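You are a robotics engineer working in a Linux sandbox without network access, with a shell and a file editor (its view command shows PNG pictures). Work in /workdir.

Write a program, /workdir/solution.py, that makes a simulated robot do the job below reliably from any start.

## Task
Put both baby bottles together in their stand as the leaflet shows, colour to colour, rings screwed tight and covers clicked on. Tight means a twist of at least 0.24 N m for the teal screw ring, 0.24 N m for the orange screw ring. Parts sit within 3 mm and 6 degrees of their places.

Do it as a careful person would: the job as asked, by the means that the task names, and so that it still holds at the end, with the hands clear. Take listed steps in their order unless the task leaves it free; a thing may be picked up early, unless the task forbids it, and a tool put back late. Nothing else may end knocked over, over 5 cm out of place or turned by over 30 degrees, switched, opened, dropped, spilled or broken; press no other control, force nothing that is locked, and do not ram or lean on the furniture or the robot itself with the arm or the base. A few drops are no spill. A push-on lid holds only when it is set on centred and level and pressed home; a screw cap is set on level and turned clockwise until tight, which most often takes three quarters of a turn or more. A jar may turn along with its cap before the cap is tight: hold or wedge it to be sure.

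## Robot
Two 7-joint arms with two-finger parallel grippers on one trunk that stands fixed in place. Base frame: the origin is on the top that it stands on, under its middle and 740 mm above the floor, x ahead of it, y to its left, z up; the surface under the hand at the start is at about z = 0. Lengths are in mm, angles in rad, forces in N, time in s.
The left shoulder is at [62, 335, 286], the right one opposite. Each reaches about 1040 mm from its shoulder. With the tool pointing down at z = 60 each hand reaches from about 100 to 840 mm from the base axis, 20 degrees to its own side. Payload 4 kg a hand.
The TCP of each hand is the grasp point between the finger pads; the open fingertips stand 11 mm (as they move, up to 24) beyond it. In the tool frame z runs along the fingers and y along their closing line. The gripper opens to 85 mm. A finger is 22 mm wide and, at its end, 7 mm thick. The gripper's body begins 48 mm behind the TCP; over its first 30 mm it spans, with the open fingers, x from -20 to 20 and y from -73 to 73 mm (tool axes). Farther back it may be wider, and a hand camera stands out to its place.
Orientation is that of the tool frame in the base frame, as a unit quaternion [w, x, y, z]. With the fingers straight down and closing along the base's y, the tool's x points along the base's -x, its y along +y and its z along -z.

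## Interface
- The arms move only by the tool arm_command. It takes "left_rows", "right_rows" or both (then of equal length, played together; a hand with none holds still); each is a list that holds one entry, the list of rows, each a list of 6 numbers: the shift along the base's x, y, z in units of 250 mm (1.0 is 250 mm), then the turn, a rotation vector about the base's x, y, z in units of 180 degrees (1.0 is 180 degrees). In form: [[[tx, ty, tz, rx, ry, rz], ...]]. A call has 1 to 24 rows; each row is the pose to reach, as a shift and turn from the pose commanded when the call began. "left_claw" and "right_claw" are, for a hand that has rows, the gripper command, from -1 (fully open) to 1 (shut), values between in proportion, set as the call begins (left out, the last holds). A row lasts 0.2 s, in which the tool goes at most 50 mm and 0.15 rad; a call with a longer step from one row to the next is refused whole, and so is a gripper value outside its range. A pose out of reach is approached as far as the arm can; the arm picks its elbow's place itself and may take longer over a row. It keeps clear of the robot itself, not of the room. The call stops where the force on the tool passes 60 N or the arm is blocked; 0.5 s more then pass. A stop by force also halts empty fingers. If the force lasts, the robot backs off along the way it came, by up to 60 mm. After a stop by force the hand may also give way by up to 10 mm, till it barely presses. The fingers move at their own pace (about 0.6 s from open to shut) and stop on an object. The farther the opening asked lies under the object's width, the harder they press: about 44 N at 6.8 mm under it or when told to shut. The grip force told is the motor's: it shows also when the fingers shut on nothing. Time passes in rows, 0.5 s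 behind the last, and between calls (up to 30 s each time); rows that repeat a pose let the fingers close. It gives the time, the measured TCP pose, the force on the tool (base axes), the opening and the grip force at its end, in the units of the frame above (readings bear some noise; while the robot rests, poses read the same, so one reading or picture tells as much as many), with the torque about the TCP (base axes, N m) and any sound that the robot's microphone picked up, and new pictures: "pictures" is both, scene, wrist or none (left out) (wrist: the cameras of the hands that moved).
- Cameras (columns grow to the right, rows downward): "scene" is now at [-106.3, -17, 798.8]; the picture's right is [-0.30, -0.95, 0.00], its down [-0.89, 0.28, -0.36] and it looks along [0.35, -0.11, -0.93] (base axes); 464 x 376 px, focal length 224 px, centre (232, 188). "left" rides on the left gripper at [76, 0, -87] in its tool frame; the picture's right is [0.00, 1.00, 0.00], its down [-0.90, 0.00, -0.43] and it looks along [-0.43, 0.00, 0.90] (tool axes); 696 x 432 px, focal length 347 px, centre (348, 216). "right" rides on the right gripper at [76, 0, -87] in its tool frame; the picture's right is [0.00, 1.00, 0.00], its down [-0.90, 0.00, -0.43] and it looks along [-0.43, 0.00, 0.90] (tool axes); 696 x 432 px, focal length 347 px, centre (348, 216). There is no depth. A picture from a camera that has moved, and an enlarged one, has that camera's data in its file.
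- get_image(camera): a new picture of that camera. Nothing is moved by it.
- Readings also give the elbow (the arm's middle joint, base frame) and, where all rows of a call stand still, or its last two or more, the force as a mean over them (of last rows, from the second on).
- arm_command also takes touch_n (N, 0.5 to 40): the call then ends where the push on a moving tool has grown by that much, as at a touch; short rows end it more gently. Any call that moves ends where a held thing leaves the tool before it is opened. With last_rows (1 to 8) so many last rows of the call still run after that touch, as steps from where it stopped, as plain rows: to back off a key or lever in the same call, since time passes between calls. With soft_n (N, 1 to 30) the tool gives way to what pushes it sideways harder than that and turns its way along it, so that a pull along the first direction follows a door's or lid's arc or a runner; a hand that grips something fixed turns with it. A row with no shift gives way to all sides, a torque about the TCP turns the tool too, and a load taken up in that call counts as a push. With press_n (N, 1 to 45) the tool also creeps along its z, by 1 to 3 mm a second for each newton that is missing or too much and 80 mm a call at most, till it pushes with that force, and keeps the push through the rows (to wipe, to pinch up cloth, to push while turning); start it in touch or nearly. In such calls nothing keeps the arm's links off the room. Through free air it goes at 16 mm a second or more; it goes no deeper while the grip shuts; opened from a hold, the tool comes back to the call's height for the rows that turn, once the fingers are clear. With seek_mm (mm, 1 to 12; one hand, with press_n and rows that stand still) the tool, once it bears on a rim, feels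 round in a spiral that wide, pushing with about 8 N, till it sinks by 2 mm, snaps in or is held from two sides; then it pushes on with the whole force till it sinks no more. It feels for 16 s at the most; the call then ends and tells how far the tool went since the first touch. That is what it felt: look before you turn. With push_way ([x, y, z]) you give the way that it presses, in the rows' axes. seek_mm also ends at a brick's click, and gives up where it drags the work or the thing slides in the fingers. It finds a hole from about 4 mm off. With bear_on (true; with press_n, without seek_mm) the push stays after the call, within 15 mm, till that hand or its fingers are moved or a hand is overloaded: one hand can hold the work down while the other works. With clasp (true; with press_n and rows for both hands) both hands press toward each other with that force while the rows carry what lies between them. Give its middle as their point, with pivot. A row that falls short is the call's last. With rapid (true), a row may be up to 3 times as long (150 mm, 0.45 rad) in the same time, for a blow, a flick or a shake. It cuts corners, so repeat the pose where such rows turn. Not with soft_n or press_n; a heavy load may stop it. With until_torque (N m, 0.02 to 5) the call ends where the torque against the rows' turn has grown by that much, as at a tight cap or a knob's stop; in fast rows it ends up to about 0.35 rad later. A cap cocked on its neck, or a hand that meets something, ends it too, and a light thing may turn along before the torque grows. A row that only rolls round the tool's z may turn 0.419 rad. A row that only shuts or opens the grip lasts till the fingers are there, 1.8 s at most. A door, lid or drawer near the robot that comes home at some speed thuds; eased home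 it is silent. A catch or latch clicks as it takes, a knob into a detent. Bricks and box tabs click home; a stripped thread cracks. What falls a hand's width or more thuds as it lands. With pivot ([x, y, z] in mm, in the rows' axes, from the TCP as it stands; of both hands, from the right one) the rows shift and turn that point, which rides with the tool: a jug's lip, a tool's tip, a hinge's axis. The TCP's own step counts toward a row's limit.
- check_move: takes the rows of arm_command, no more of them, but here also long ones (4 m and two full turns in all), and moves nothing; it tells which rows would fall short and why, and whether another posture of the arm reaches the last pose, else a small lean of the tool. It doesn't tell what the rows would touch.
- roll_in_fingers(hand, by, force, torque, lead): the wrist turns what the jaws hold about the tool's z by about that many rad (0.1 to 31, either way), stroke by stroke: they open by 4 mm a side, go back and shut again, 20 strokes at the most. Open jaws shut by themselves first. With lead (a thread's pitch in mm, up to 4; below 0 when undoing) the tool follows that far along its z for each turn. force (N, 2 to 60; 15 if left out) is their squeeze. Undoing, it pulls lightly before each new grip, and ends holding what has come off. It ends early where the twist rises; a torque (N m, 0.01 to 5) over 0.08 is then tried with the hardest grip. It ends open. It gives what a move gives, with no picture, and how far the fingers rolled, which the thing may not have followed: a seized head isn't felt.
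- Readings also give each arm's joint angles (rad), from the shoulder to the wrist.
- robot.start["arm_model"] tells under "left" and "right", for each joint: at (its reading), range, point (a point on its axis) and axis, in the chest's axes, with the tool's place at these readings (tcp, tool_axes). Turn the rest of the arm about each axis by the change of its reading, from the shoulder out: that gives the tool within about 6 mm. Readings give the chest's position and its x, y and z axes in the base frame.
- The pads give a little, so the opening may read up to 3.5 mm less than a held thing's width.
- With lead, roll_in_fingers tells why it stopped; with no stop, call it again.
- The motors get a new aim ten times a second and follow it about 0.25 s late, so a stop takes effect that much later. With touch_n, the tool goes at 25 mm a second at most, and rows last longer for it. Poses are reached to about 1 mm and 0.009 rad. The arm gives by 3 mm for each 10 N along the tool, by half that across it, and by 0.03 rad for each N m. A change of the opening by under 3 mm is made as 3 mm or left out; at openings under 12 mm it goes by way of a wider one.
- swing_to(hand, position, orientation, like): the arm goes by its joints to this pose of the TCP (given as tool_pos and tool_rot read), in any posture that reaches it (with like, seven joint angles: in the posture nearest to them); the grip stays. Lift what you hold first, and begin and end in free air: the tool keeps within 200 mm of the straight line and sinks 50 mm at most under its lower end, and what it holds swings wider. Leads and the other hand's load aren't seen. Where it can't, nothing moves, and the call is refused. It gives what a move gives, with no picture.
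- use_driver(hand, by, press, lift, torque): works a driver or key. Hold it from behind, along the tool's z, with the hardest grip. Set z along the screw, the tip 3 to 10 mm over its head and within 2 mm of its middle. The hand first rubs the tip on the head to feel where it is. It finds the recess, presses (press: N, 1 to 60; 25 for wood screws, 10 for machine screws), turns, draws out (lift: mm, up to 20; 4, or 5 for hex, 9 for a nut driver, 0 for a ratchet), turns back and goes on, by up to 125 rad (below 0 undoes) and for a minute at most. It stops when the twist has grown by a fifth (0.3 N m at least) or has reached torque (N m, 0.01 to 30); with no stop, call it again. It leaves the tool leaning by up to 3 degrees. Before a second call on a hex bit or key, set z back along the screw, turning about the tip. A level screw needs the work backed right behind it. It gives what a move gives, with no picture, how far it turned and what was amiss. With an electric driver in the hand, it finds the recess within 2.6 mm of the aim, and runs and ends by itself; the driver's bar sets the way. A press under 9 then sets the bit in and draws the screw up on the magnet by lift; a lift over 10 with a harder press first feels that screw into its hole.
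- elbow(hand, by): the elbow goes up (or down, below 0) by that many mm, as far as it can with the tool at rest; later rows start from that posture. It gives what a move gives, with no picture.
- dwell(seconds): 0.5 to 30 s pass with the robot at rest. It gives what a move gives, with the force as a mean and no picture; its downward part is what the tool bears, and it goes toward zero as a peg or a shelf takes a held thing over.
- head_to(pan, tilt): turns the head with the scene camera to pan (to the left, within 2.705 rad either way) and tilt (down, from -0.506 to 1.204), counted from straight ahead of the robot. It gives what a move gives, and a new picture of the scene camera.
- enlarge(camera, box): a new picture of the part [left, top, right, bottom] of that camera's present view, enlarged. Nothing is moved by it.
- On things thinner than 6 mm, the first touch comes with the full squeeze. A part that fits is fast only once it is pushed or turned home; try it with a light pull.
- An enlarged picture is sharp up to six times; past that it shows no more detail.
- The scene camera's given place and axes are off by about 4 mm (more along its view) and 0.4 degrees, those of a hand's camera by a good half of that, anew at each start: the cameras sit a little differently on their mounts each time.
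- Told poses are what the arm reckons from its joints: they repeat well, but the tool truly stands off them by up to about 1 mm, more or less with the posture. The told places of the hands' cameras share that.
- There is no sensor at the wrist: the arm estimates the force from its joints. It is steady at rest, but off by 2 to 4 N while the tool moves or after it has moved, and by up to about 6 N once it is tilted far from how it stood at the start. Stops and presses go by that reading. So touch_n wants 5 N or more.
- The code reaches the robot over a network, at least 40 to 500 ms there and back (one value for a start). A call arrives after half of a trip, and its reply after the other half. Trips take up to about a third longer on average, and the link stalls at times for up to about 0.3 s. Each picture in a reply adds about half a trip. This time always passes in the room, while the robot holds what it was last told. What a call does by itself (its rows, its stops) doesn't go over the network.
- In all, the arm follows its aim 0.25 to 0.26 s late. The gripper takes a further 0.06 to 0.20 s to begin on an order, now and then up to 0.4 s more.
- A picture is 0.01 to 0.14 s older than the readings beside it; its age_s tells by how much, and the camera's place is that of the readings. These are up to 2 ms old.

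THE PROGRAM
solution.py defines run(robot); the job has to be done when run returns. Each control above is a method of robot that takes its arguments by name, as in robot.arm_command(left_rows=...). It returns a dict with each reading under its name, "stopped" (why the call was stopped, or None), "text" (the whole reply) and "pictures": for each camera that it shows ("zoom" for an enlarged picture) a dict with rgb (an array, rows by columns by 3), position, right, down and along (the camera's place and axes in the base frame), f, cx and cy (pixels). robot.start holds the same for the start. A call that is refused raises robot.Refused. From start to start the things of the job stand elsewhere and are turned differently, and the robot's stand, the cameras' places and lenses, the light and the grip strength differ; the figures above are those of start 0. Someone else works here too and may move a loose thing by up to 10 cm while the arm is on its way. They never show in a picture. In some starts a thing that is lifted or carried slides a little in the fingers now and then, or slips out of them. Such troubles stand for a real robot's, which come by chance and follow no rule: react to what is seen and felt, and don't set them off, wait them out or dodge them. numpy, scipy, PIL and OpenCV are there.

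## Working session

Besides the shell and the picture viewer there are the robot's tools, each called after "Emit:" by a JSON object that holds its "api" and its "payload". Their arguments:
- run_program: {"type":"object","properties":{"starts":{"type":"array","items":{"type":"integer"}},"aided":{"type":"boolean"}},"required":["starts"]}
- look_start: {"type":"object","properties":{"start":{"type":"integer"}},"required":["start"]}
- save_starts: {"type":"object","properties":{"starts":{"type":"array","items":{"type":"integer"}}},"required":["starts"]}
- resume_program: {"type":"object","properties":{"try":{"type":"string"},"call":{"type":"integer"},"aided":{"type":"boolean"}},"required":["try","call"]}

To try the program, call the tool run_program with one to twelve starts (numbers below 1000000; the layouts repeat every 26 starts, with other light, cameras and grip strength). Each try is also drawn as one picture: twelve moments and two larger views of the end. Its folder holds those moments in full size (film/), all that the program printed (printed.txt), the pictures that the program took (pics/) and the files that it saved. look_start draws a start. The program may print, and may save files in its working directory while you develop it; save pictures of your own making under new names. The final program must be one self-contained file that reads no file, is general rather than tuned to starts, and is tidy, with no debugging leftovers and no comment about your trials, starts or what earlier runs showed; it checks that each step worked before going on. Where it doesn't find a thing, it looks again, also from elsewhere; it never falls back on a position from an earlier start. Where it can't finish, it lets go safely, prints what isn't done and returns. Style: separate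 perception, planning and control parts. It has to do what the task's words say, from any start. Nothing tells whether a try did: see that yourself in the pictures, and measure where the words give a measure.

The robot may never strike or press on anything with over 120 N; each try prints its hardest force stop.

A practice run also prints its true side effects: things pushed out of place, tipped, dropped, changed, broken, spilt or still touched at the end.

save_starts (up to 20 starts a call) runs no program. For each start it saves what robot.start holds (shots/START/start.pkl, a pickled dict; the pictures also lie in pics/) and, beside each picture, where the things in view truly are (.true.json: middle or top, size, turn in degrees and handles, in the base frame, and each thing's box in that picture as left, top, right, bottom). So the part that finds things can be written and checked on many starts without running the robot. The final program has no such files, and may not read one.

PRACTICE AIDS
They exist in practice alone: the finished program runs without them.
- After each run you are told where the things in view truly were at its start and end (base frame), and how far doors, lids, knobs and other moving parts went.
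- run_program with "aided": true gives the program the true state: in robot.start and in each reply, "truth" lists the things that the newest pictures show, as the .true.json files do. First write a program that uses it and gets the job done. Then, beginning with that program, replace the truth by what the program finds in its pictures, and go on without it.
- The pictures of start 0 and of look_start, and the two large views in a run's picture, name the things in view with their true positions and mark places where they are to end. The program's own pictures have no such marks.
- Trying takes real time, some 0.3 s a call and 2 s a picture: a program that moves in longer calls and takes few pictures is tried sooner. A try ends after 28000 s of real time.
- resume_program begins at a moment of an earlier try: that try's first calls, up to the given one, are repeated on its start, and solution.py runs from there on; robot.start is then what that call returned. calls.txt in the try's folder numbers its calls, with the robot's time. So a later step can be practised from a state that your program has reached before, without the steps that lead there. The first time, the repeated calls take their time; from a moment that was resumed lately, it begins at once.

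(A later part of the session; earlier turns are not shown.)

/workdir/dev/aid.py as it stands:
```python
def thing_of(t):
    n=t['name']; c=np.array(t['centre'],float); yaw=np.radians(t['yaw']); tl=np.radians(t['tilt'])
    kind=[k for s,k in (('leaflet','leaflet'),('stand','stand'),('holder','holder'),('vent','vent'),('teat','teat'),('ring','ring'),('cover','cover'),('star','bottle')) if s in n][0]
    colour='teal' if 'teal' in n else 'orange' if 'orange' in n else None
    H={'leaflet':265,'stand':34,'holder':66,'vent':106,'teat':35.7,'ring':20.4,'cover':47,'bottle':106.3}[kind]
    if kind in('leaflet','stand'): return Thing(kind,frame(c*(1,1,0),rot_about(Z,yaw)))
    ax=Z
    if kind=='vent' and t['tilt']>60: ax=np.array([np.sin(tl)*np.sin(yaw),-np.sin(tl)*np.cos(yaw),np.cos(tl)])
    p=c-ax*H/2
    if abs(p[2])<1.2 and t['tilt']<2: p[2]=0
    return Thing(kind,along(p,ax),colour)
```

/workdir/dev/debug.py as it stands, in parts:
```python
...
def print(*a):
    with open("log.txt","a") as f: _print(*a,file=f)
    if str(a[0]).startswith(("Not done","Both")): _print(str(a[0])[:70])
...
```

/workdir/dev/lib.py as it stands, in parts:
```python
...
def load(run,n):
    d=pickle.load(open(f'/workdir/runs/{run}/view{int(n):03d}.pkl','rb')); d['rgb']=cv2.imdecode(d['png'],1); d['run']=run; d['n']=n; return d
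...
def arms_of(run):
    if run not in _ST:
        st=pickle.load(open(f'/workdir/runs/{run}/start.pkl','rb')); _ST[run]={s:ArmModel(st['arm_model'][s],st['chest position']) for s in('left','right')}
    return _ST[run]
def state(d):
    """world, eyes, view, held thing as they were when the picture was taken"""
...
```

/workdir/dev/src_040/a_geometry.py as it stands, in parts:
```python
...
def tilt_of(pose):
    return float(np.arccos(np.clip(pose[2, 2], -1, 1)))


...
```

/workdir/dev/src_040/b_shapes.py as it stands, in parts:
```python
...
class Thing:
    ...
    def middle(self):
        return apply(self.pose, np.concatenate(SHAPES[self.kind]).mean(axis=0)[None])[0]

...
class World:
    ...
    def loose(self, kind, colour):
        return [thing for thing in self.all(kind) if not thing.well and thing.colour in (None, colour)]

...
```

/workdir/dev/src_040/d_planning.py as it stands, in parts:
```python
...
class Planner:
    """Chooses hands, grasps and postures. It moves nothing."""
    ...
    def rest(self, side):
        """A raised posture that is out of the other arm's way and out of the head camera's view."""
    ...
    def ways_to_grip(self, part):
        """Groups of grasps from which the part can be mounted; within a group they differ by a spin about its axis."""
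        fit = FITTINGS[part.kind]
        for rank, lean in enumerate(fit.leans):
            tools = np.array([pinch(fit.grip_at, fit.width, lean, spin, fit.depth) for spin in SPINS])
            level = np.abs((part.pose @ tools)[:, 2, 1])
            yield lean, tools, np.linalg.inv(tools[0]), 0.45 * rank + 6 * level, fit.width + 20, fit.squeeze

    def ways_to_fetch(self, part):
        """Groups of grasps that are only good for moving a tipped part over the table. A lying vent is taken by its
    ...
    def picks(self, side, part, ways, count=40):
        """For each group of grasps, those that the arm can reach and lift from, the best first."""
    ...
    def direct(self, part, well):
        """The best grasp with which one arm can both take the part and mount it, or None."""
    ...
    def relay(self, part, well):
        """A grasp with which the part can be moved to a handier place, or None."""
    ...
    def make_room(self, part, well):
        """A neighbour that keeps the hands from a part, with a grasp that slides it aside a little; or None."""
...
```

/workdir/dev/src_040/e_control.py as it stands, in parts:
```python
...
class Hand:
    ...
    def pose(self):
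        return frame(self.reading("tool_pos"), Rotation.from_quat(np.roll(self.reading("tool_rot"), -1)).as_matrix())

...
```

```bash
cd /workdir; sed -n 330,650p src/d_planning.py
```

```text
def release_pose(seat, kind, hold):
    """Where a held part is let go: on its seat, but for a vent as far above it as keeps the fingers off the rim."""
    tips = apply(seat @ np.linalg.inv(hold), box((-11, 11), (0,), (finger_tip(FITTINGS[kind].width),)))
    return moved(seat, max(0, RIM + 1.5 - tips[:, 2].min()) * Z) if kind == "vent" else seat


def lays(kind, hold):
    """The poses at the origin in which a part so held can be laid on the table, the best first."""
    leans = np.linspace(-1.3, 1.3, 131)
    poses = turn(Y, leans) @ DOWN @ hold
    misses = [np.abs(np.arccos(np.clip(poses[:, 2, 2], -1, 1)) - rest) + 0.03 * np.abs(leans) for rest in RESTS[kind]]
    return [resting(kind, poses[np.argmin(miss)]) for miss in misses if miss.min() < 0.15]


class Planner:
    """Chooses hands, grasps and postures. It moves nothing."""

    def __init__(self, arms, world, postures):
        self.arms, self.world, self.postures = arms, world, postures
        self.rng = np.random.default_rng(1)
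        self.failed = set()  # keys of grasps that the robot could not carry out

    def other(self, side):
        return next(name for name in self.arms if name != side)

    def space(self, side, other_q=None, **kinds):
        other = self.other(side)
        other_q = self.postures(other) if other_q is None else other_q
        return Space(self.arms[side], self.world, self.arms[other], other_q, **kinds)

    def free_space(self, side, **kinds):
        """The space of an arm while the other one rests."""
        return self.space(side, self.rest(self.other(side)), **kinds)

    def rest(self, side):
        """A raised posture that is out of the other arm's way and out of the head camera's view."""
        arm = self.arms[side]
        q = np.array([[swing, 0.05, 0, 0.9, 0, 0.5, 0] for swing in (0, 0.3, -0.3, 0.6, -0.6)]) * arm.signs
        centres, radii = arm.balls(q, hand_balls(85))
        gaps = [Wall(normal, offset, 0, 0).gaps(centres[:, 4:], radii[4:])
                for normal, offset, walled in self.world.edges if walled]
        q = q[np.argmax(np.min(gaps + [np.full(len(q), 30)], axis=0))]
        q[6] = self.postures(side)[6]
        return q

    def effort(self, side, q):
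        return 0.35 * np.abs(q - self.postures(side)).max(axis=-1)

    def lookouts(self, side, point, stand_off, before=()):
        """Postures in which a hand points at a place on the table, with their costs, the best first.

        Its camera should have a clear sight of the place, and from another side than from the points in before."""
        space, point = self.free_space(side), point * (1, 1, 0)
        spins, leans = (grid.ravel() for grid in np.meshgrid(SPINS, (0, 0.45, -0.45, 0.9)))
        tools = frame(point) @ turn(Z, spins) @ turn(Y, leans) @ DOWN @ frame(-stand_off * Z)
        index, cost, (q,) = space.options(tools, hand_balls(85), [[]])
        rays = unit(apply(tools[index], CAMERA[None]) - point)
        sight = point + 15 * Z + rays * np.arange(45, 200, 20)[:, None]
        cost = cost + self.effort(side, q) + (2 if before else 20) * np.abs(leans[index])
        cost += 3 * np.any([solid.gaps(sight, np.full(sight.shape[1], 10)) < 0 for solid in space.solids], axis=0)
        for eye in before:
            cost += 15 * np.maximum(0, 0.7 - np.arccos(np.minimum(1, rays[:, 0] @ unit(eye - point))))
        return sorted(zip(cost, q), key=lambda option: option[0])

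    def lookout(self, point, before=()):
        """An arm and a posture in which its camera has a place on the table well in view, or None."""
        found = [(cost, side, q) for side in self.arms for cost, q in self.lookouts(side, point, 250, before)[:1]]
        return min(found, key=lambda option: option[0])[1:] if found else None

    def roll_overs(self, side):
        """Crisp things, each with postures in which the hand points at it and which differ by a roll of the wrist."""
        found, space = [], self.free_space(side)
        for thing in self.world.all("ring") + self.world.all("teat"):
            for cost, q in self.lookouts(side, thing.middle(), 145)[:1]:
                rolled = np.c_[np.tile(q[:6], (21, 1)), np.linspace(2, -2, 21) * (1 if q[6] > 0 else -1)]
                if space.spare(rolled, hand_balls(85)).min() > 12:
                    found.append((cost + 100 * (thing.kind != "ring"), thing, rolled[::10]))
        return [option[1:] for option in sorted(found, key=lambda option: option[0])]

    def ways_to_grip(self, part):
        """Groups of grasps from which the part can be mounted; within a group they differ by a spin about its axis."""
        fit = FITTINGS[part.kind]
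        for rank, lean in enumerate(fit.leans):
            tools = np.array([pinch(fit.grip_at, fit.width, lean, spin, fit.depth) for spin in SPINS])
            level = np.abs((part.pose @ tools)[:, 2, 1])
            yield lean, tools, np.linalg.inv(tools[0]), 0.45 * rank + 6 * level, fit.width + 20, fit.squeeze

    def ways_to_fetch(self, part):
        """Groups of grasps that are only good for moving a tipped part over the table. A lying vent is taken by its
        tube, which the closing fingers swing into line; all else by its belly."""
        if part.kind == "vent" and abs(tilt_of(part.pose) - RESTS["vent"][0]) < 0.02:
            skews, heading = np.linspace(-1, 1, 15), np.arctan2(part.pose[1, 2], part.pose[0, 2])
            tube = np.linalg.inv(part.pose) @ frame(apply(part.pose, 40 * Z[None])[0] * (1, 1, 0))
            for lean, spin in [(0, 0), (0.5, 0)] + [(lean, np.pi) for lean in (0, 0.5, 0.8, 1.0, 1.12)]:
                tools = tube @ [pinch(2, 7, lean, heading + spin + skew) for skew in skews]
                yield (lean, spin), tools, np.linalg.inv(tools[len(skews) // 2]), 1 + lean + 4 * np.abs(skews), 48, 2
        elif tilt_of(part.pose) > 0.1:
            height, width, squeeze = BELLIES[part.kind]
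            for lean in np.outer((0.8, 1.2, 1.6, 2.0, 2.4, 2.8), (1, -1)).ravel():
                tools = frame(height * Z) @ turn(Z, SPINS) @ turn(Y, lean) @ DOWN @ frame((7 - finger_tip(width)) * Z)
                axes = (part.pose @ tools)[:, 2]
                costs = 3 + axes[:, 2] + 6 * np.abs(axes[:, 1])
                yield ("belly", lean), tools, np.linalg.inv(tools[0]), costs, width + 16, squeeze

    def pushes(self, part):
        """The shifts of a part over the table by which it meets nothing, with their costs, the best first."""
        points, found = np.concatenate(part.pieces())[::4], []
        solids = self.free_space("left", absent=[part]).solids[1:]
        for shift in circle(45, 0, count=12):
            swept = points + np.linspace(0, 1, 5)[:, None, None] * shift
            gaps = np.min([solid.gaps(swept, np.zeros(len(points))) for solid in solids], axis=0)
            end = part.middle() + shift
            reach = min(np.linalg.norm((end - arm.shoulder)[:2]) for arm in self.arms.values())
            on_table = all(end @ normal < offset - 40 for normal, offset, _ in self.world.edges)
            if on_table and gaps.min() > min(2, gaps[0] - 1):
                found.append((abs(reach - 450) / 20 - min(gaps[-1], 50) / 15 + self.rng.random(), shift))
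        return sorted(found, key=lambda option: option[0])

    def nudge(self, part):
        """For a part that no grasp reaches: a push with the shut fingers toward a handier place, or None."""
        spins, leans = (grid.ravel() for grid in np.meshgrid(SPINS, (0, 0.5, 0.9, 1.1)))
        pokes = np.array([pinch(max(3, part.middle()[2] - 10), 0, lean, spin) for spin, lean in zip(spins, leans)])
        hand, points = hand_balls(0), np.concatenate(part.pieces()) - part.middle()
        for _, shift in self.pushes(part):
            way, found = unit(shift), []
            behind = (points[np.abs(points @ np.cross(way, Z)) < 15] @ way).min(initial=-10) - 18
            tools, stroke = frame((part.middle() + behind * way) * (1, 1, 0)) @ pokes, shift + 10 * way
            for side in self.arms:
                space = self.free_space(side)
                fits = np.all([space.hand_fits(backed(tools, back), hand) for back in (0, 20, 45)], axis=0)
                index, cost, (hover, _) = self.free_space(side, absent=[part]).options(
                    tools, hand, [[(backed(tools, HOVER), hand)], [(moved(tools, stroke), hand)]])
                found += [Grasp(side, np.linalg.inv(part.pose) @ tools[i], None, 0, 0, q, cost=c + leans[i],
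                                key=(part, side, tuple(shift), i), shove=stroke)
                          for i, c, q in zip(index, cost, hover) if fits[i]]
            if found := [grasp for grasp in found if grasp.key not in self.failed]:
                return min(found, key=lambda grasp: grasp.cost)
        return None

    def picks(self, side, part, ways, count=40):
        """For each group of grasps, those that the arm can reach and lift from, the best first."""
        space = self.free_space(side, close=[part] + self.world.mounted(part.well or ""))
        for name, tools, hold, costs, opening, squeeze in ways:
            world_tools, hand = part.pose @ tools, hand_balls(opening)
            for lift in (max(110, 50 + FITTINGS[part.kind].entry), 60)[:1 if part.well else 2]:
                index, cost, (hover, lifted) = space.options(
                    world_tools, hand, [[(backed(world_tools, HOVER), hand)], [(moved(world_tools, lift * Z), hand)]])
                if len(index):
                    break
            cost = cost + costs[index] + self.effort(side, hover)
            grasps = [Grasp(side, tools[index[i]], hold, opening, squeeze, hover[i], lifted[i], lift, cost[i],
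                            (part, side, name, index[i])) for i in np.argsort(cost)]
            grasps = [grasp for grasp in grasps if grasp.key not in self.failed][:count]
            if grasps:
                yield grasps

    def places(self, side, part, hold, goal, entry, well=None):
        """Ways to set a held part down at the goal, turned at will about the vertical.

        Gives the tool poses, their costs and the postures from which the hand looks before it goes down."""
        space = self.free_space(side, close=self.world.mounted(well or ""), absent=[part])
        width = FITTINGS[part.kind].width
        hand, loaded = hand_balls(width + 14), hand_balls(width, Thing(part.kind, hold))
        tools = frame(goal[:3, 3]) @ turn(Z, SPINS) @ frame(ORIGIN, goal[:3, :3]) @ np.linalg.inv(hold)
        above = moved(tools, (entry + 12) * Z)
        index, cost, (look,) = space.options(tools, hand, [[(above, hand), (backed(above, HOVER), loaded)]])
        return tools[index], cost, look

    def mountings(self, side, part, hold, well):
        seat = self.world.seat(part.kind, well)
        goal = release_pose(seat, part.kind, hold)
        return self.places(side, part, hold, goal, FITTINGS[part.kind].entry - distance(goal, seat), well)

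    def direct(self, part, well):
        """The best grasp with which one arm can both take the part and mount it, or None."""
        best = None
        for side in self.arms:
            idle = 0.8 * (np.abs(self.postures(side) - self.rest(side)).max() < 0.2)
            ways = (way for way in self.ways_to_grip(part) if not best or way[3].min() + idle < best.cost - 1)
            for grasps in self.picks(side, part, ways):
                _, costs, looks = self.mountings(side, part, grasps[0].hold, well)
                for grasp in grasps if len(costs) else ():
                    grasp.cost += idle + (costs + 0.35 * np.abs(looks - grasp.lifted).max(axis=1)).min()
                    best = grasp if not best or grasp.cost < best.cost else best
        return best

    def free_spots(self, part, side):
        """Clear places on the table for the part, the handiest first."""
        spots = np.array([(x, y, 0.0) for x in range(120, 800, 30) for y in range(-600, 601, 30)])
        solids = self.free_space(side, absent=[part]).solids[1:]
        clear = np.min([solid.gaps(spots[:, None] + 20 * Z, np.zeros(1)) for solid in solids]
                       + [offset - spots @ normal - 40 for normal, offset, _ in self.world.edges], axis=0)
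        reach = np.array([np.linalg.norm((spots - arm.shoulder)[:, :2], axis=1) for arm in self.arms.values()])
        cost = np.abs(reach - 430).max(axis=0) / 100 + np.maximum(0, 110 - clear) / 15 + self.rng.random(len(spots))
        cost += np.maximum(0, 300 - np.minimum(np.linalg.norm(spots, axis=1), reach.min(axis=0))) / 30
        return spots[clear > 60][np.argsort(cost[clear > 60])]

    def set_down(self, side, part, hold, well=None):
        """A place on the table for a held part; with a well, one from which it can be mounted there.

        Gives the tool pose and the posture above it, or None."""
        width = FITTINGS[part.kind].width
        pads = np.concatenate(gripper_pieces(width)[:2] + gripper_pieces(width + 14)[:2])
        for lying in lays(part.kind, hold):
            middle = replace(part, pose=lying).middle() * (1, 1, 0)
            tips = (apply(lying @ np.linalg.inv(hold), pads[:, :3])[:, 2] - pads[:, 3]).min()
            for spot in self.free_spots(part, side)[:8]:
                goal = moved(lying, spot - middle + np.clip(1 - tips, 0, 12) * Z)
                pivot = frame(np.linalg.inv(goal)[:3] @ np.r_[spot, 1])
                tools, costs, looks = self.places(side, part, hold @ pivot, goal @ pivot, 30)
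                for i in np.argsort(costs + self.effort(side, looks))[:12:4]:
                    before, part.pose = part.pose, tools[i] @ hold
                    good = not well or self.direct(part, well)
                    part.pose = before
                    if good:
                        return tools[i], looks[i]
        return None

    def relay(self, part, well):
        """A grasp with which the part can be moved to a handier place, or None."""
        ways = list(self.ways_to_grip(part)) + list(self.ways_to_fetch(part))
        grasps = [group[0] for side in self.arms for group in self.picks(side, part, ways)]
        for grasp in sorted(grasps, key=lambda grasp: grasp.cost)[:10]:
            if self.set_down(grasp.side, part, grasp.hold, well):
                return grasp
        return None

    def slide(self, thing, shift):
        """A grasp with which an upright thing is slid over the table by the shift, or None."""
        ways = list(self.ways_to_grip(thing))
        grasps = [group[0] for side in self.arms for group in self.picks(side, thing, ways)]
        for grasp in sorted(grasps, key=lambda grasp: grasp.cost):
            space, tool = self.free_space(grasp.side, absent=[thing]), (thing.pose @ grasp.tool)[None]
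            hand = hand_balls(grasp.opening, Thing(thing.kind, np.linalg.inv(moved(tool[0], -Z)) @ thing.pose))
            there = moved(tool, shift)
            if len(space.options(tool, hand, [[(there, hand), (backed(there, HOVER), hand)]])[0]):
                return replace(grasp, shove=shift + 0.5 * Z)
        return None

    def make_room(self, part, well):
        """A neighbour that keeps the hands from a part, with a grasp that slides it aside a little; or None."""
        def takeable():
            return self.direct(part, well) or self.relay(part, well)

        others = [thing for thing in self.world.things if thing is not part and thing.kind in FITTINGS
                  and not thing.well and thing.home is None and tilt_of(thing.pose) < 0.1]
        for thing in sorted(others, key=lambda thing: distance(thing.pose, part.pose))[:3]:
            home, shifts = thing.pose, circle(40, 0, count=8)
            thing.pose = moved(home, 2000 * Z)
            grasp = takeable()
            if grasp:
                way = (part.pose @ grasp.tool)[:3, 2]
                off_line = np.abs(np.cross(home[:3, 3] + shifts - part.middle(), way)[:, 2])
            for shift in shifts[np.argsort(-off_line)[:5]] if grasp else ():
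                thing.pose = moved(home, shift)
                good, thing.pose = takeable(), home
                slide = good and self.slide(thing, shift)
                if slide:
                    return slide, thing
            thing.pose = home
        return None

    def from_above(self, thing, height, width, opening, leans):
        """The ways to bring the fingertips straight down to a height on a mounted thing, the best first.

        Gives the side, the tool pose and the posture above it."""
        hand, found = hand_balls(opening), []
        for lean, lift in ((lean, lift) for lift in (50, 25, 12) for lean in leans):
            tools = frame(thing.pose[:3, 3]) @ np.array([pinch(height, width, lean, spin) for spin in SPINS])
            for side in self.arms:
                space = self.free_space(side, close=self.world.mounted(thing.well))
                index, cost, (above,) = space.options(tools, hand, [[(moved(tools, lift * Z), hand)]])
                cost = cost + self.effort(side, above) + 3 * lean - lift / 25
                found += zip(cost, [side] * len(index), tools[index], above)
        return [option[1:] for option in sorted(found, key=lambda option: option[0])]

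    def free_roll(self, side, q, well):
        """How far the wrist can roll from q, against the clock and with it, as seen from above."""
        arm, angles = self.arms[side], np.arange(0, 5.6, 0.1)
        space = self.free_space(side, close=self.world.mounted(well))
        clockwise = -np.sign(arm.forward(q)[2][0, 6, 2])
        free = []
        for way in (-clockwise, clockwise):
            rolled = q + np.outer(way * angles, np.eye(7)[6])
            spare = space.spare(rolled, hand_balls(64))
            good = (spare > min(0, spare[0] - 2)) & (np.abs(rolled[:, 6]) < max(2.65, abs(q[6]) + 0.01))
            free.append(angles[max(0, np.argmin(np.r_[good, False]) - 1)])
        return free

    def reaches(self, side, space, thing, leans, tools, sweep):
        """Ways in to grasps of a mounted thing, from which the hand can also turn it clockwise by the sweep."""
        centre, hand = frame(thing.pose[:3, 3]), hand_balls(70)
        tools = centre @ (turn(Z, SPINS) @ tools[:, None]).reshape(-1, 4, 4)
        near = backed(tools, 62)
        far, swept = moved(near, 50 * Z), centre @ turn(Z, -sweep) @ np.linalg.inv(centre) @ tools
        ways = [[], [(swept, hand)], [(near, hand), (far, hand)]]
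        index, cost, (there, _, outside) = space.options(tools, hand, ways)
        cost = cost + self.effort(side, outside) + 1.5 * np.abs(np.repeat(leans, len(SPINS)) - leans[0])[index]
        return [Reach(side, [far[i], near[i], tools[i]], *rest) for i, *rest in zip(index, outside, there, cost)]

    def twisting(self, bottle, ring):
        """Ways for one hand to hold a mounted bottle from the side, and for the other to twist its ring; or None."""
        fit, stack = FITTINGS["ring"], self.world.mounted(ring.well)
        flat, steep = (1.5, 1.3, 1.1, 0.9, -1.1, -0.9), (0, 0.4, -0.4, 0.8, 1.2)
        on_bottle = frame(56 * Z) @ turn(Y, flat) @ DOWN @ frame(-6 * Z)
        on_ring = np.array([pinch(fit.grip_at, fit.width, lean) for lean in steep])
        holds = [hold for side in self.arms
                 for hold in self.reaches(side, self.free_space(side, close=[bottle]), bottle, flat, on_bottle, 0)]
        pairs, tried = [], []
        for hold in sorted(holds, key=lambda hold: hold.cost + self.rng.random()):
            if not any(hold.side == other.side and np.allclose(hold.poses[0], other.poses[0]) for other in tried):
                tried.append(hold)
                side = self.other(hold.side)
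                twists = self.reaches(side, self.space(side, hold.there, close=stack), ring, steep, on_ring, SWEEP)
                pairs += [(hold, twist) for twist in twists]
            if pairs and len(tried) >= 4:
                break
        return min(pairs, key=lambda pair: pair[0].cost + pair[1].cost + 0.5 * self.rng.random(), default=None)
```

```bash
cd /workdir/dev; cat t_202.py; cat log.sh; sh log.sh 039_start242 . 200 | awk '$1>=380 && $1<760' | head -90; cat ../runs/040_start268/calls.txt | awk '{print}' | sed -n 120,215p | cut -c1-110
```

```text
from lib import *
run=sys.argv[1]; n=int(sys.argv[2]); kind,col=sys.argv[3:5]
d=load(run,n); w,e,v,h=state(d); A=arms_of(run)
Q=dict(d['Q']); P=Planner(A,w,lambda k:Q[k])
for s in Q: Q[s]=P.rest(s)
part=[t for t in w.loose(kind,col)][0]; print(part,part.pose[:3,3],[(str(t),t.pose[:2,3].round()) for t in w.things if t.kind=='holder'],{s:np.linalg.norm((part.pose[:3,3]-A[s].shoulder)[:2]) for s in A})
def show(g): return g and (g.side,g.key[2:],round(g.cost,1),g.lift)
t0=time.time(); print('direct',show(P.direct(part,col)),time.time()-t0)
print('relay',show(P.relay(part,col)),time.time()-t0)
for s in A: print(s,[(g[0].key[2],len(g),g[0].lift) for g in P.picks(s,part,list(P.ways_to_grip(part)))])
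r=P.make_room(part,col); print('room',r and (show(r[0]),r[0].shove,r[1]),time.time()-t0)
w.things=[t for t in w.things if t.kind!='holder']
print('no holder: direct',show(P.direct(part,col)))
for s in A: print(s,[(g[0].key[2],len(g),g[0].lift) for g in P.picks(s,part,list(P.ways_to_grip(part)))])
# usage: log.sh RUN [pattern] [width]: compact log
grep -v "cand " /workdir/runs/$1/log.txt | grep -E "${2:-^[0-9]|^  \[|^[A-Z]}" | sed 's/np.float64//g' | cut -c1-${3:-220}
483 s: the bottle of the orange bottle is in place
523 s: the vent of the teal bottle is in place
697 s: no way to take the vent
120 216.1 s get_image
121 217.4 s arm_command
122 217.5 s get_image
123 220.1 s arm_command
124 221.1 s arm_command
125 222.0 s arm_command
126 223.2 s arm_command
127 226.8 s arm_command
128 228.0 s arm_command
129 229.8 s arm_command
130 229.9 s get_image
131 237.9 s arm_command
132 240.3 s arm_command
133 247.7 s arm_command
134 251.2 s swing_to
135 251.3 s get_image
136 255.2 s swing_to
137 258.3 s swing_to
138 261.0 s swing_to
139 261.1 s get_image
140 264.1 s swing_to
141 266.4 s swing_to
142 272.1 s swing_to
143 272.2 s get_image
144 276.9 s arm_command
145 280.6 s swing_to
146 284.3 s swing_to
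147 288.2 s swing_to
148 288.3 s get_image
149 289.7 s arm_command
150 289.8 s get_image
151 292.3 s arm_command
152 294.2 s arm_command
153 295.4 s arm_command
154 297.1 s arm_command
155 297.2 s get_image
156 303.3 s swing_to
157 305.3 s swing_to
158 305.4 s get_image
159 307.1 s arm_command
160 309.8 s arm_command
161 311.4 s arm_command
162 312.8 s arm_command
163 314.2 s arm_command
164 314.3 s get_image
165 318.4 s swing_to
166 322.2 s swing_to
167 324.5 s swing_to
168 326.7 s swing_to
169 326.8 s get_image
170 331.1 s swing_to
171 331.2 s get_image
172 333.9 s swing_to
173 336.1 s swing_to
174 340.5 s swing_to
175 344.8 s swing_to
176 344.9 s get_image
177 348.8 s arm_command
178 350.6 s swing_to
179 353.0 s swing_to
180 353.0 s get_image
181 354.4 s arm_command
182 354.5 s get_image
183 356.9 s arm_command
184 357.9 s arm_command
185 358.9 s arm_command
186 360.5 s arm_command
187 361.6 s arm_command
188 364.5 s arm_command
189 364.5 s get_image
190 368.4 s swing_to
191 370.9 s swing_to
192 371.0 s get_image
193 373.0 s arm_command
194 373.1 s get_image
195 377.8 s arm_command
196 379.4 s arm_command
197 380.8 s arm_command
198 380.9 s get_image
199 382.2 s arm_command
200 387.6 s arm_command
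201 389.9 s swing_to
202 393.0 s swing_to
203 393.1 s get_image
204 394.5 s arm_command
205 394.6 s get_image
206 396.9 s arm_command
207 398.5 s arm_command
208 399.7 s arm_command
209 402.1 s arm_command
210 402.2 s get_image
211 405.9 s swing_to
212 406.0 s get_image
213 407.9 s arm_command
214 408.0 s get_image
215 409.2 s arm_command
```

```bash
cd /workdir; sed -n 1,125p src/b_shapes.py
```

```text
# ======================================================================================================================
# The things. Each is a union of convex pieces, with its origin in the middle of its lower end and z along its axis.
# ======================================================================================================================

COLOURS = ("teal", "orange")
WELLS = {"teal": -48.0, "orange": 48.0}  # along the stand's x, which points to its rounder end
ORDER = ("bottle", "vent", "teat", "ring", "cover")

TABLE = (1300, 830)
PLATE = np.concatenate([circle(radius, height, x, y) for height in (0, 6)
                        for radius, x, y in ((20, -70, 22), (20, -70, -22), (40, 50, 2), (40, 50, -2))])
SHAPES = {
    "table": [box((-1, 1), (-1, 1), (0,)) * (*TABLE, 0) / 2],
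    "stand": [PLATE] + [lathe((32.5, 6), (32.5, 34), x=x) for x in WELLS.values()],
    "bottle": [lathe((23, 0), (25.5, 3), (26.7, 12), (26.7, 78), (26, 84.5), (20, 90.3)),
               lathe((20.2, 90.3), (20.2, 106.3))],
    "vent": [lathe((3.5, 0.6), (3.5, 70)), lathe((3.5, 70), (14.5, 85.5), (16, 88.5), (16, 91.5)),
             lathe((19.2, 91.5), (19.2, 94)), lathe((8.5, 94), (8.5, 103), (7, 106))],
    "teat": [lathe((19.2, 0), (19.2, 2.5)), lathe((14.8, 2.5), (14.8, 8.5), (13, 14.5), (6, 20)),
             lathe((5.2, 20), (5.7, 31), (5.3, 33.3), (3, 35.7))],
    "ring": [lathe((26.3, 0), (26.2, 8.5)), lathe((23.9, 8.5), (23.9, 18.4), (22, 20.4))],
    "cover": [lathe((26.4, 0), (26, 15), (25.4, 25), (24.1, 30), (20, 40.8), (13.7, 45.2), (4, 47))],
    "holder": [lathe((30, 0), (30, 5)), lathe((8, 5), (8, 66))],
    "leaflet": [np.r_[box((-210, 210), (-96, 96), (0,)), box((-210, 210), (38,), (265,))]],
}


@dataclass(frozen=True)
class Fitting:
    """How a kind of part is gripped and where it goes."""
    seat: float  # height of its origin above the table when it is set on
    entry: float  # how far it is lowered into or over what lies under it
    grip_at: float  # height on the part of the lowest point of the fingers
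    width: float  # its width there
    squeeze: float  # the opening asked to hold it
    leans: tuple  # angles between the fingers and its axis, the best first
    depth: float = 5  # how far inside the pads' edges its axis runs


UPRIGHT_LEANS = (0, 0.3, -0.3, 0.6, -0.6, 0.8, 0.95, 1.1, 1.3, 1.5)
FITTINGS = {
    "bottle": Fitting(7, 28, 91.5, 40.4, 35, UPRIGHT_LEANS),
    "vent": Fitting(21, 94, 79.5, 38.4, 33, (-0.7, -0.9, -0.5, -1.1, 1.2, 1.4, -0.3), 10),
    "teat": Fitting(115, 13, 3.5, 29.6, 24, UPRIGHT_LEANS),
    "ring": Fitting(106, 46, 1.5, 53, 47, UPRIGHT_LEANS),
    "cover": Fitting(109.5, 43, 2.5, 53.4, 49.5, UPRIGHT_LEANS),
    "holder": Fitting(0, 0, 30, 16, 11, UPRIGHT_LEANS),
}
RESTS = {  # the tilts at which a kind of thing lies still, the usual one first
    "bottle": (0, 1.57), "vent": (1.4, np.pi), "teat": (0, 1.97), "ring": (0, 1.85, np.pi),
    "cover": (0, 1.94, 1.6, np.pi), "stand": (0,), "holder": (0,),
}
BELLIES = {  # where a tipped part can be gripped: the height on it, its width there, and the opening asked to hold it
    "bottle": (50, 53, 48), "vent": (50, 7, 2), "teat": (1.3, 38.4, 30), "ring": (4.3, 53, 48), "cover": (10, 53, 48),
}
SOFT = ("teat", "cover")
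RING_TIGHT = 100.4  # height of a ring that is screwed home
RING_LEDGE = 8.5
LEAD = 4 / (2 * np.pi)  # how far a ring runs down its thread for each radian
RIM = 113.3  # height of a bottle's rim in the stand
UNKNOWN = 30.0**2 * np.eye(2)
NOWHERE = frame((500, 0, -500))  # the pose of what has not been seen yet


@dataclass(eq=False)
class Thing:
    kind: str
    pose: np.ndarray
    colour: str = None
    well: str = None  # the colour of the well in which it is mounted
    done: bool = False  # whether it is mounted for good
    home: np.ndarray = None  # where it stood before it was slid aside
    doubt: np.ndarray = field(default_factory=lambda: UNKNOWN)  # the covariance of its place on the table

    def pieces(self):
        return [apply(self.pose, piece) for piece in SHAPES[self.kind]]

    def middle(self):
        return apply(self.pose, np.concatenate(SHAPES[self.kind]).mean(axis=0)[None])[0]

    def __str__(self):
        return f"{self.colour} {self.kind}" if self.colour else self.kind


def extent(kind):
    return np.ptp(np.concatenate(SHAPES[kind]), axis=0)


def lowest(kind, pose):
    return np.concatenate(Thing(kind, pose).pieces())[:, 2].min()


def overlap(thing, others):
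    """About how deep a thing reaches into any of the others; below 0, how far it is from them."""
    points = np.concatenate(thing.pieces())[::4]
    points, depths = np.r_[points, (points + thing.middle()) / 2], [-np.inf]
    for other in others:
        normals = other.pose[:3, :3] @ DIRECTIONS.T
        depths += [((piece @ normals).max(axis=0) - points @ normals).min(axis=1).max() for piece in other.pieces()]
    return max(depths)


def resting(kind, pose):
    """The nearest pose in which a thing lies still on the table, with its middle over the same place."""
    tilt = min(RESTS[kind], key=lambda rest: abs(rest - tilt_of(pose)))
    axis = (turn(Z, np.arctan2(pose[1, 2], pose[0, 2])) @ turn(Y, tilt))[:3, 2]
    thing = Thing(kind, frame(ORIGIN, rot_between(pose[:3, 2], axis) @ pose[:3, :3]))
    x, y, _ = Thing(kind, pose).middle() - thing.middle()
    return moved(thing.pose, (x, y, -lowest(kind, thing.pose)))


class World:
    """What is known of the table: its things, and its edges that may have a wall."""

    def __init__(self):
        self.table, self.things = None, []
        self.edges = []  # (outward normal, offset, may have a wall)
        self.upset = False  # whether anything may have been tipped over
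        self.lost = [Thing(kind, NOWHERE, None if kind in ("vent", "teat", "holder") else colour)
                     for kind in FITTINGS for colour in COLOURS] + [Thing("stand", NOWHERE)]

    def all(self, kind):
        return [thing for thing in self.things if thing.kind == kind]

    def loose(self, kind, colour):
```

```bash
cd /workdir/dev; export OMP_NUM_THREADS=1; grep -v "cand " ../runs/039_start242/log.txt | sed 's/np.float64//g' | grep -n -A75 "vent of the teal bottle is in place" | cut -c1-230 | head -100; sed -n 125,160p ../src/b_shapes.py
```

```text
77:523 s: the vent of the teal bottle is in place
78-     v61 take:l@536 | vent,0.96,1.0,0.9
79-     v62 take:l@538 | vent,0.98,0.81,0.2
80-     v63 take:l@551 | seated? vent,0,0
81-     v64 look_at:l@554 | teat,0.97,1.0,1.4 | teal cover,0.83,0.34,0.5 | holder,0.96,1.0,0.9 | seated? vent,0,0
82-     v65 look_at:r@563 | teat,1.0,0.84,1.3 | teal cover,0.86,0.6,1.8 | holder,0.91,1.0,0.8 | seated? vent,0,0
83-     v66 look_at:r@568 | teat,1.0,1.0,0.3 | holder,0.98,1.0,0.8 | seated? vent,0,0 | [0.75 0.35] | examine vent,array[947., 19., 18.],0.98,1.0,1.4
84-     v67 take:r@578 | holder,0.59,0.83,1.1 | vent,0.94,1.0,1.5
85-     v68 take:r@579 | holder,0.74,0.29,1.1 | vent,0.92,1.0,0.8
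86-     v69 take:r@591 | holder,0.72,0.5,0.9 | seated? vent,0,0
87-     v70 look_at:l@603 | teat,0.99,1.0,1.4 | holder,1.0,1.0,1.6 | seated? vent,0,0
88-     v71 look_at:r@615 | teal cover,0.91,0.83,1.8 | holder,0.97,0.93,1.0 | seated? vent,0,0
89-     v72 look_at:l@628 | teat,0.98,1.0,1.0 | teal cover,0.95,1.0,1.4 | holder,0.96,1.0,0.8 | seated? vent,0,0 | [0.77 0.36 0.28] | examine vent,array[944., 17., 18.],0.96,1.0,1.4
90-     v73 take:r@650 | holder,0.63,0.4,1.5 | vent,0.95,1.0,1.6
91-     v74 take:r@652 | vent,0.93,1.0,0.8
92-     v75 take:r@662 | seated? vent,0,0
93-     v76 look_at:l@677 | teat,0.98,1.0,1.0 | holder,1.0,1.0,3.8 | seated? vent,0,0
94-     v77 look_at:r@686 | teal cover,0.9,0.84,1.4 | holder,0.97,0.93,2.4 | seated? vent,0,0
95-     v78 look_at:l@697 | teat,0.98,1.0,0.5 | teal cover,0.95,1.0,1.3 | holder,0.96,1.0,1.2 | seated? vent,0,0 | [0.78 0.36 0.28] | examine vent,array[944., 18., 18.],0.97,1.0,1.4
96-697 s: no way to take the vent
97-     v79 look_at:l@712 | teat,1.0,1.0,0.9 | holder,1.0,0.86,1.6 | seated? vent,0,0
98-     v80 look_at:l@718 | teat,0.98,1.0,0.7 | teal cover,0.89,0.37,1.3 | holder,0.95,1.0,0.5 | seated? vent,0,0
99-     v81 look_at:r@729 | teal cover,0.86,0.66,1.3 | holder,0.92,1.0,1.0 | seated? vent,0,0 | [0.76 0.36 0.28] | examine vent,array[945., 20., 18.],0.96,1.0,1.4
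100-     v82 take:r@739 | holder,0.63,0.39,2.0 | vent,0.94,1.0,1.7
101-     v83 take:r@740 | vent,0.93,1.0,0.8
102-     v84 take:r@752 | seated? vent,0,0
103-     v85 look_at:l@766 | teat,0.98,1.0,0.5 | holder,1.0,1.0,1.5 | seated? vent,0,0
104-     v86 look_at:r@774 | teal cover,0.9,0.85,1.2 | holder,0.97,0.93,0.9 | seated? vent,0,0
105-     v87 look_at:l@785 | teat,0.98,1.0,1.0 | teal cover,0.95,1.0,1.1 | holder,0.96,1.0,0.5 | seated? vent,0,0 | [0.78 0.36 0.28] | examine vent,array[943., 18., 18.],0.97,1.0,1.4
106-     v88 take:r@807 | holder,0.58,0.78,1.4 | vent,0.94,1.0,1.9
107-     v89 take:r@808 | holder,0.79,0.28,1.3 | vent,0.92,1.0,0.7
108-     v90 take:r@819 | holder,0.75,0.46,0.9 | seated? vent,0,0
109-     v91 look_at:l@831 | teat,0.98,1.0,0.5 | holder,1.0,1.0,1.2 | seated? vent,0,0
110-     v92 look_at:r@843 | teal cover,0.91,0.83,1.2 | holder,0.98,0.93,0.8 | seated? vent,0,0
111-     v93 look_at:l@856 | teat,0.98,1.0,1.2 | teal cover,0.95,1.0,1.1 | holder,0.96,1.0,0.8 | seated? vent,0,0 | [0.77 0.36 0.28] | examine vent,array[944., 17., 18.],0.97,1.0,1.4
112-856 s: no way to take the vent
113-     v94 look_at:l@872 | teat,0.99,1.0,0.5 | holder,1.0,1.0,1.1 | seated? vent,0,0
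114-     v95 look_at:r@882 | teal cover,0.87,0.68,1.0 | holder,0.93,1.0,0.5 | seated? vent,0,0
115-     v96 look_at:l@895 | teat,0.98,1.0,1.0 | teal cover,0.98,0.27,1.4 | holder,0.94,1.0,0.8 | seated? vent,0,0 | [0.76 0.36 0.28] | examine vent,array[945., 20., 18.],0.96,1.0,1.4
116-     v97 take:r@914 | holder,0.68,0.35,1.8 | vent,0.94,1.0,1.8
117-     v98 take:r@916 | vent,0.93,1.0,0.8
118-     v99 take:r@929 | seated? vent,0,0
119-     v100 look_at:l@942 | teat,0.98,1.0,0.3 | teal cover,0.87,0.64,1.7 | holder,1.0,0.99,1.2 | seated? vent,0,0
120-     v101 look_at:r@951 | teal cover,0.9,0.85,1.8 | holder,0.97,0.94,0.9 | seated? vent,0,0
121-     v102 look_at:l@962 | teat,0.98,1.0,0.9 | teal cover,0.94,0.85,1.2 | holder,0.95,1.0,0.4 | seated? vent,0,0 | [0.78 0.37 0.28] | examine vent,array[943., 17., 18.],0.97,1.0,1.4
122-     v103 take:r@984 | holder,0.57,0.76,1.0 | vent,0.94,1.0,2.0
123-     v104 take:r@985 | holder,0.81,0.27,1.0 | vent,0.92,1.0,0.8
124-     v105 take:r@996 | holder,0.78,0.48,0.9 | seated? vent,0,0
125-     v106 look_at:l@1008 | teat,0.99,1.0,0.4 | teal cover,0.86,0.57,1.4 | holder,1.0,0.94,1.6 | seated? vent,0,0
126-     v107 look_at:r@1020 | teal cover,0.91,0.81,1.7 | holder,0.97,0.95,0.8 | seated? vent,0,0
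127-     v108 look_at:l@1033 | teat,0.97,1.0,1.2 | teal cover,0.95,0.88,0.9 | holder,0.96,1.0,0.7 | seated? vent,0,0 | [0.77 0.37 0.28] | examine vent,array[944., 16., 18.],0.97,1.0,1.4
128-1033 s: no way to take the vent
129-     v109 look_at:l@1048 | teat,1.0,1.0,0.3 | teal cover,0.85,0.31,2.1 | holder,1.0,1.0,1.0 | seated? vent,0,0
130-     v110 look_at:r@1058 | teal cover,0.86,0.67,1.2 | holder,0.94,1.0,0.5 | seated? vent,0,0
131-     v111 look_at:l@1070 | teat,0.98,1.0,1.3 | holder,0.95,1.0,0.6 | seated? vent,0,0 | [0.76 0.36 0.28] | examine vent,array[945., 20., 18.],0.96,1.0,1.4
132-     v112 take:r@1090 | holder,0.66,0.35,1.6 | vent,0.94,1.0,1.6
133-     v113 take:r@1092 | vent,0.93,1.0,0.9
134-     v114 take:r@1106 | seated? vent,0,0
135-     v115 look_at:l@1120 | teat,0.98,1.0,0.4 | teal cover,0.87,0.62,1.6 | holder,1.0,1.0,1.6 | seated? vent,0,0
136-     v116 look_at:r@1129 | teal cover,0.9,0.8,1.7 | holder,0.97,0.93,0.7 | seated? vent,0,0
137-     v117 look_at:l@1139 | teat,0.98,1.0,1.1 | teal cover,0.96,0.73,1.4 | holder,0.96,1.0,0.6 | seated? vent,0,0 | [0.78 0.36 0.28] | examine vent,array[944., 18., 18.],0.96,1.0,1.4
138-     v118 take:r@1162 | holder,0.6,0.82,1.2 | vent,0.94,1.0,2.0
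139-     v119 take:r@1164 | holder,0.78,0.27,1.3 | vent,0.92,1.0,1.0
140-     v120 take:r@1176 | holder,0.76,0.47,0.8 | seated? vent,0,0
141-     v121 look_at:l@1189 | teat,0.98,1.0,0.3 | teal cover,0.87,0.64,1.1 | holder,1.0,1.0,1.3 | seated? vent,0,0
142-     v122 look_at:r@1200 | teal cover,0.9,0.83,1.9 | holder,0.97,0.94,1.0 | seated? vent,0,0
143-     v123 look_at:l@1213 | teat,0.97,1.0,1.0 | teal cover,0.96,0.71,1.1 | holder,0.95,1.0,0.8 | seated? vent,0,0 | [0.78 0.36 0.28] | examine vent,array[943., 17., 18.],0.96,1.0,1.4
144-1213 s: no way to take the vent
145-     v124 look_at:l@1224 | teat,0.98,1.0,0.7 | holder,0.94,1.0,0.7 | seated? vent,0,0
146-     v125 look_at:r@1235 | teal cover,0.85,0.66,1.5 | holder,0.94,1.0,0.4 | seated? vent,0,0
147-     v126 look_at:r@1240 | teat,1.0,1.0,0.8 | holder,0.97,0.88,0.4 | seated? vent,0,0 | [0.76 0.35 0.28] | examine vent,array[945., 20., 18.],0.97,1.0,1.4
148-     v127 take:r@1259 | holder,0.64,0.38,1.3 | vent,0.94,1.0,0.9
149-     v128 take:r@1261 | vent,0.93,1.0,0.6
150-     v129 take:r@1274 | seated? vent,0,0
151-     v130 look_at:l@1288 | teat,0.98,1.0,0.6 | teal cover,0.88,0.62,1.5 | holder,1.0,1.0,1.5 | seated? vent,0,0
152-     v131 look_at:r@1297 | teal cover,0.91,0.81,1.7 | holder,0.98,0.94,0.7 | seated? vent,0,0
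    def loose(self, kind, colour):
        return [thing for thing in self.all(kind) if not thing.well and thing.colour in (None, colour)]

    def mounted(self, well):
        """What a well holds, from the bottle up."""
        stack = [thing for thing in self.things if well and thing.well == well]
        return sorted(stack, key=lambda thing: ORDER.index(thing.kind))

    def missing(self):
        return [thing for thing in self.lost if thing.kind != "holder" and not thing.well]

    def obstacles(self):
        """A holder is not sought when it goes out of sight, so its last place is kept clear."""
        return self.things + [thing for thing in self.lost if thing.kind == "holder"]

    def open_steps(self):
        done = {(thing.kind, thing.well) for thing in self.things + self.lost if thing.done}
        return [(kind, well) for kind in ORDER for well in COLOURS if (kind, well) not in done]

    def lose(self, thing):
        """Notes that a thing is not where it was. The stand takes along what it holds."""
        gone = [thing] + [other for other in self.things if other.well and thing.kind == "stand"]
        self.things, self.lost = [other for other in self.things if other not in gone], self.lost + gone
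        thing.well, thing.done = None, False

    def regain(self, thing, pose):
        back = [other for other in self.lost if other is thing or (other.well and thing.kind == "stand")]
        self.things, self.lost = self.things + back, [other for other in self.lost if other not in back]
        thing.doubt = UNKNOWN
        self.move(thing, pose @ turn(Z, np.pi * (thing.kind == "stand" and pose[:3, 0] @ thing.pose[:3, 0] < 0)))

    def well_place(self, well):
        return apply(self.all("stand")[0].pose, WELLS[well] * X[None])[0]

    def move(self, thing, pose):
        """Notes a loose thing's new pose. What the stand holds goes along if the wells have left it."""
```

```bash
cd /workdir/dev; export OMP_NUM_THREADS=1; cat > t_far3.py <<'E'
from lib import *
run=sys.argv[1]; n=int(sys.argv[2])
d=load(run,n); w,e,v,h=state(d); A=arms_of(run)
Q=dict(d['Q']); P=Planner(A,w,lambda k:Q[k])
for s in Q: Q[s]=P.rest(s)
part=(w.loose('vent','orange') or [t for t in w.lost if t.kind=='vent'])[0]
print(part.pose[:3,3],part.pose[:3,2],tilt_of(part.pose),[(str(t),t.pose[:2,3].round()) for t in w.things if not t.well],{s:(A[s].shoulder,np.linalg.norm((part.middle()-A[s].shoulder)[:2])) for s in A})
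def show(g): return g and (g.side,g.key[2:],round(g.cost,1),g.lift)
t0=time.time(); print('direct',show(P.direct(part,'orange')),time.time()-t0)
for s in A: print(s,[(g[0].key[2],len(g),g[0].lift) for g in P.picks(s,part,list(P.ways_to_grip(part))+list(P.ways_to_fetch(part)))])
print('relay',show(P.relay(part,'orange')),time.time()-t0)
r=P.make_room(part,'orange'); print('room',r and (show(r[0]),r[0].shove,r[1]),time.time()-t0)
w.things=[t for t in w.things if t.kind!='holder' or t.pose[0,3]<500]
print('no holder: direct',show(P.direct(part,'orange')))
for s in A: print(s,[(g[0].key[2],len(g),g[0].lift) for g in P.picks(s,part,list(P.ways_to_grip(part))+list(P.ways_to_fetch(part)))])
E
python t_far3.py 039_start242 60; python t_far3.py 039_start242 67; sh log.sh 038_start216 . 200 | grep -A14 "vent of the teal"; python -c "
import pickle;d=pickle.load(open('/workdir/runs/039_start242/view063.pkl','rb'));print(d.keys());print([ (t['name'],t.get('middle')) for t in d['truth']] if isinstance(d.get('truth'),list) else '')"
```

```text
[995.75 -26.39   3.36] [-0.28  0.95  0.17] 1.3999432619417294 [('leaflet', array([ 492., -281.])), ('holder', array([140.,  26.])), ('orange ring', array([274., -37.])), ('teal ring', array([484., -65.])), ('vent', array([996., -26.])), ('teat', array([ 819., -126.])), ('teal cover', array([691., 127.])), ('teat', array([378., -35.])), ('orange cover', array([287.,  49.])), ('holder', array([861.,  25.])), ('stand', array([537., 125.]))] {'left': (array([ 59.8, 329.8, 285.6]), np.float64(955.024698253682)), 'right': (array([  59.8, -330.2,  285.6]), np.float64(989.426481477521))}
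direct None 0.37160301208496094
left []
right []
relay None 1.7658276557922363
room None 5.165595054626465
no holder: direct None
left []
right []
[956.61 -68.     3.24] [-0.15  0.97  0.17] 1.3993519522849198 [('leaflet', array([ 492., -281.])), ('holder', array([140.,  26.])), ('orange ring', array([274., -37.])), ('teal ring', array([484., -65.])), ('teat', array([ 819., -127.])), ('teal cover', array([691., 127.])), ('teat', array([378., -35.])), ('orange cover', array([287.,  49.])), ('holder', array([860.,  25.])), ('stand', array([537., 125.])), ('vent', array([957., -68.]))] {'left': (array([ 59.8, 329.8, 285.6]), np.float64(939.9063431122707)), 'right': (array([  59.8, -330.2,  285.6]), np.float64(947.8366353943492))}
direct None 0.4343397617340088
left []
right []
relay None 2.0853888988494873
room None 4.950958728790283
no holder: direct None
left []
right []
221 s: the vent of the teal bottle is in place
     v28 take:l@240 | vent,0.96,1.0,4.1
     v29 take:l@242 | vent,0.99,0.8,0.3
     v30 take:l@257 | vent,0.98,0.88,11.8
     v31 take:r@285 | vent,0.94,0.88,2.3
     v32 take:r@287 | vent,0.96,0.37,0.5
     v33 take:r@302 | vent,0.01,0.91,0.6
     v34 look_at:l@314 | teat,0.98,1.0,0.5 | holder,0.94,1.0,0.9
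     v35 take:l@324 | teat,0.97,1.0,1.6 | holder,0.94,1.0,0.8 | vent,0.98,1.0,1.0
     v36 take:l@326 | teat,0.94,1.0,1.0 | holder,0.92,0.77,0.3 | vent,0.99,1.0,0.2
     v37 take:l@341 | teat,0.93,1.0,0.6 | holder,1.0,1.0,1.0 | vent,1.0,1.0,0.2
     v38 take:l@350 | teat,0.98,1.0,0.1 | holder,0.99,0.51,1.0 | vent,0.98,1.0,0.2
     v39 take:l@352 | teat,0.95,0.78,0.3 | holder,1.0,0.32,0.9 | vent,0.99,1.0,0.1
     v40 take:l@366 | held vent,False,0.93,0.93,0.88,1.2,1.5
     v41 mount:l@372 | held vent,False,0.85,0.86,0.89,1.4,1.7 | orange bottle,orange,0.88,0.86,2.1
dict_keys(['position', 'right', 'down', 'along', 'f', 'cx', 'cy', 'age_s', 'png', 'side', 'tool', 'width', 'load', 'hold', 'where', 'corr', 'truth', 'things', 'lost', 'clock', 'Q', 'table', 'upset'])
[('bottle stand', None), ('teal star bottle', None), ('vent tube', None), ('bottle teat', None), ('orange star bottle', None), ('vent tube', None), ('bottle teat', None), ('teal screw ring', None), ('teal bottle cover', None), ('orange screw ring', None), ('orange bottle cover', None), ('tube holder', None)]
```

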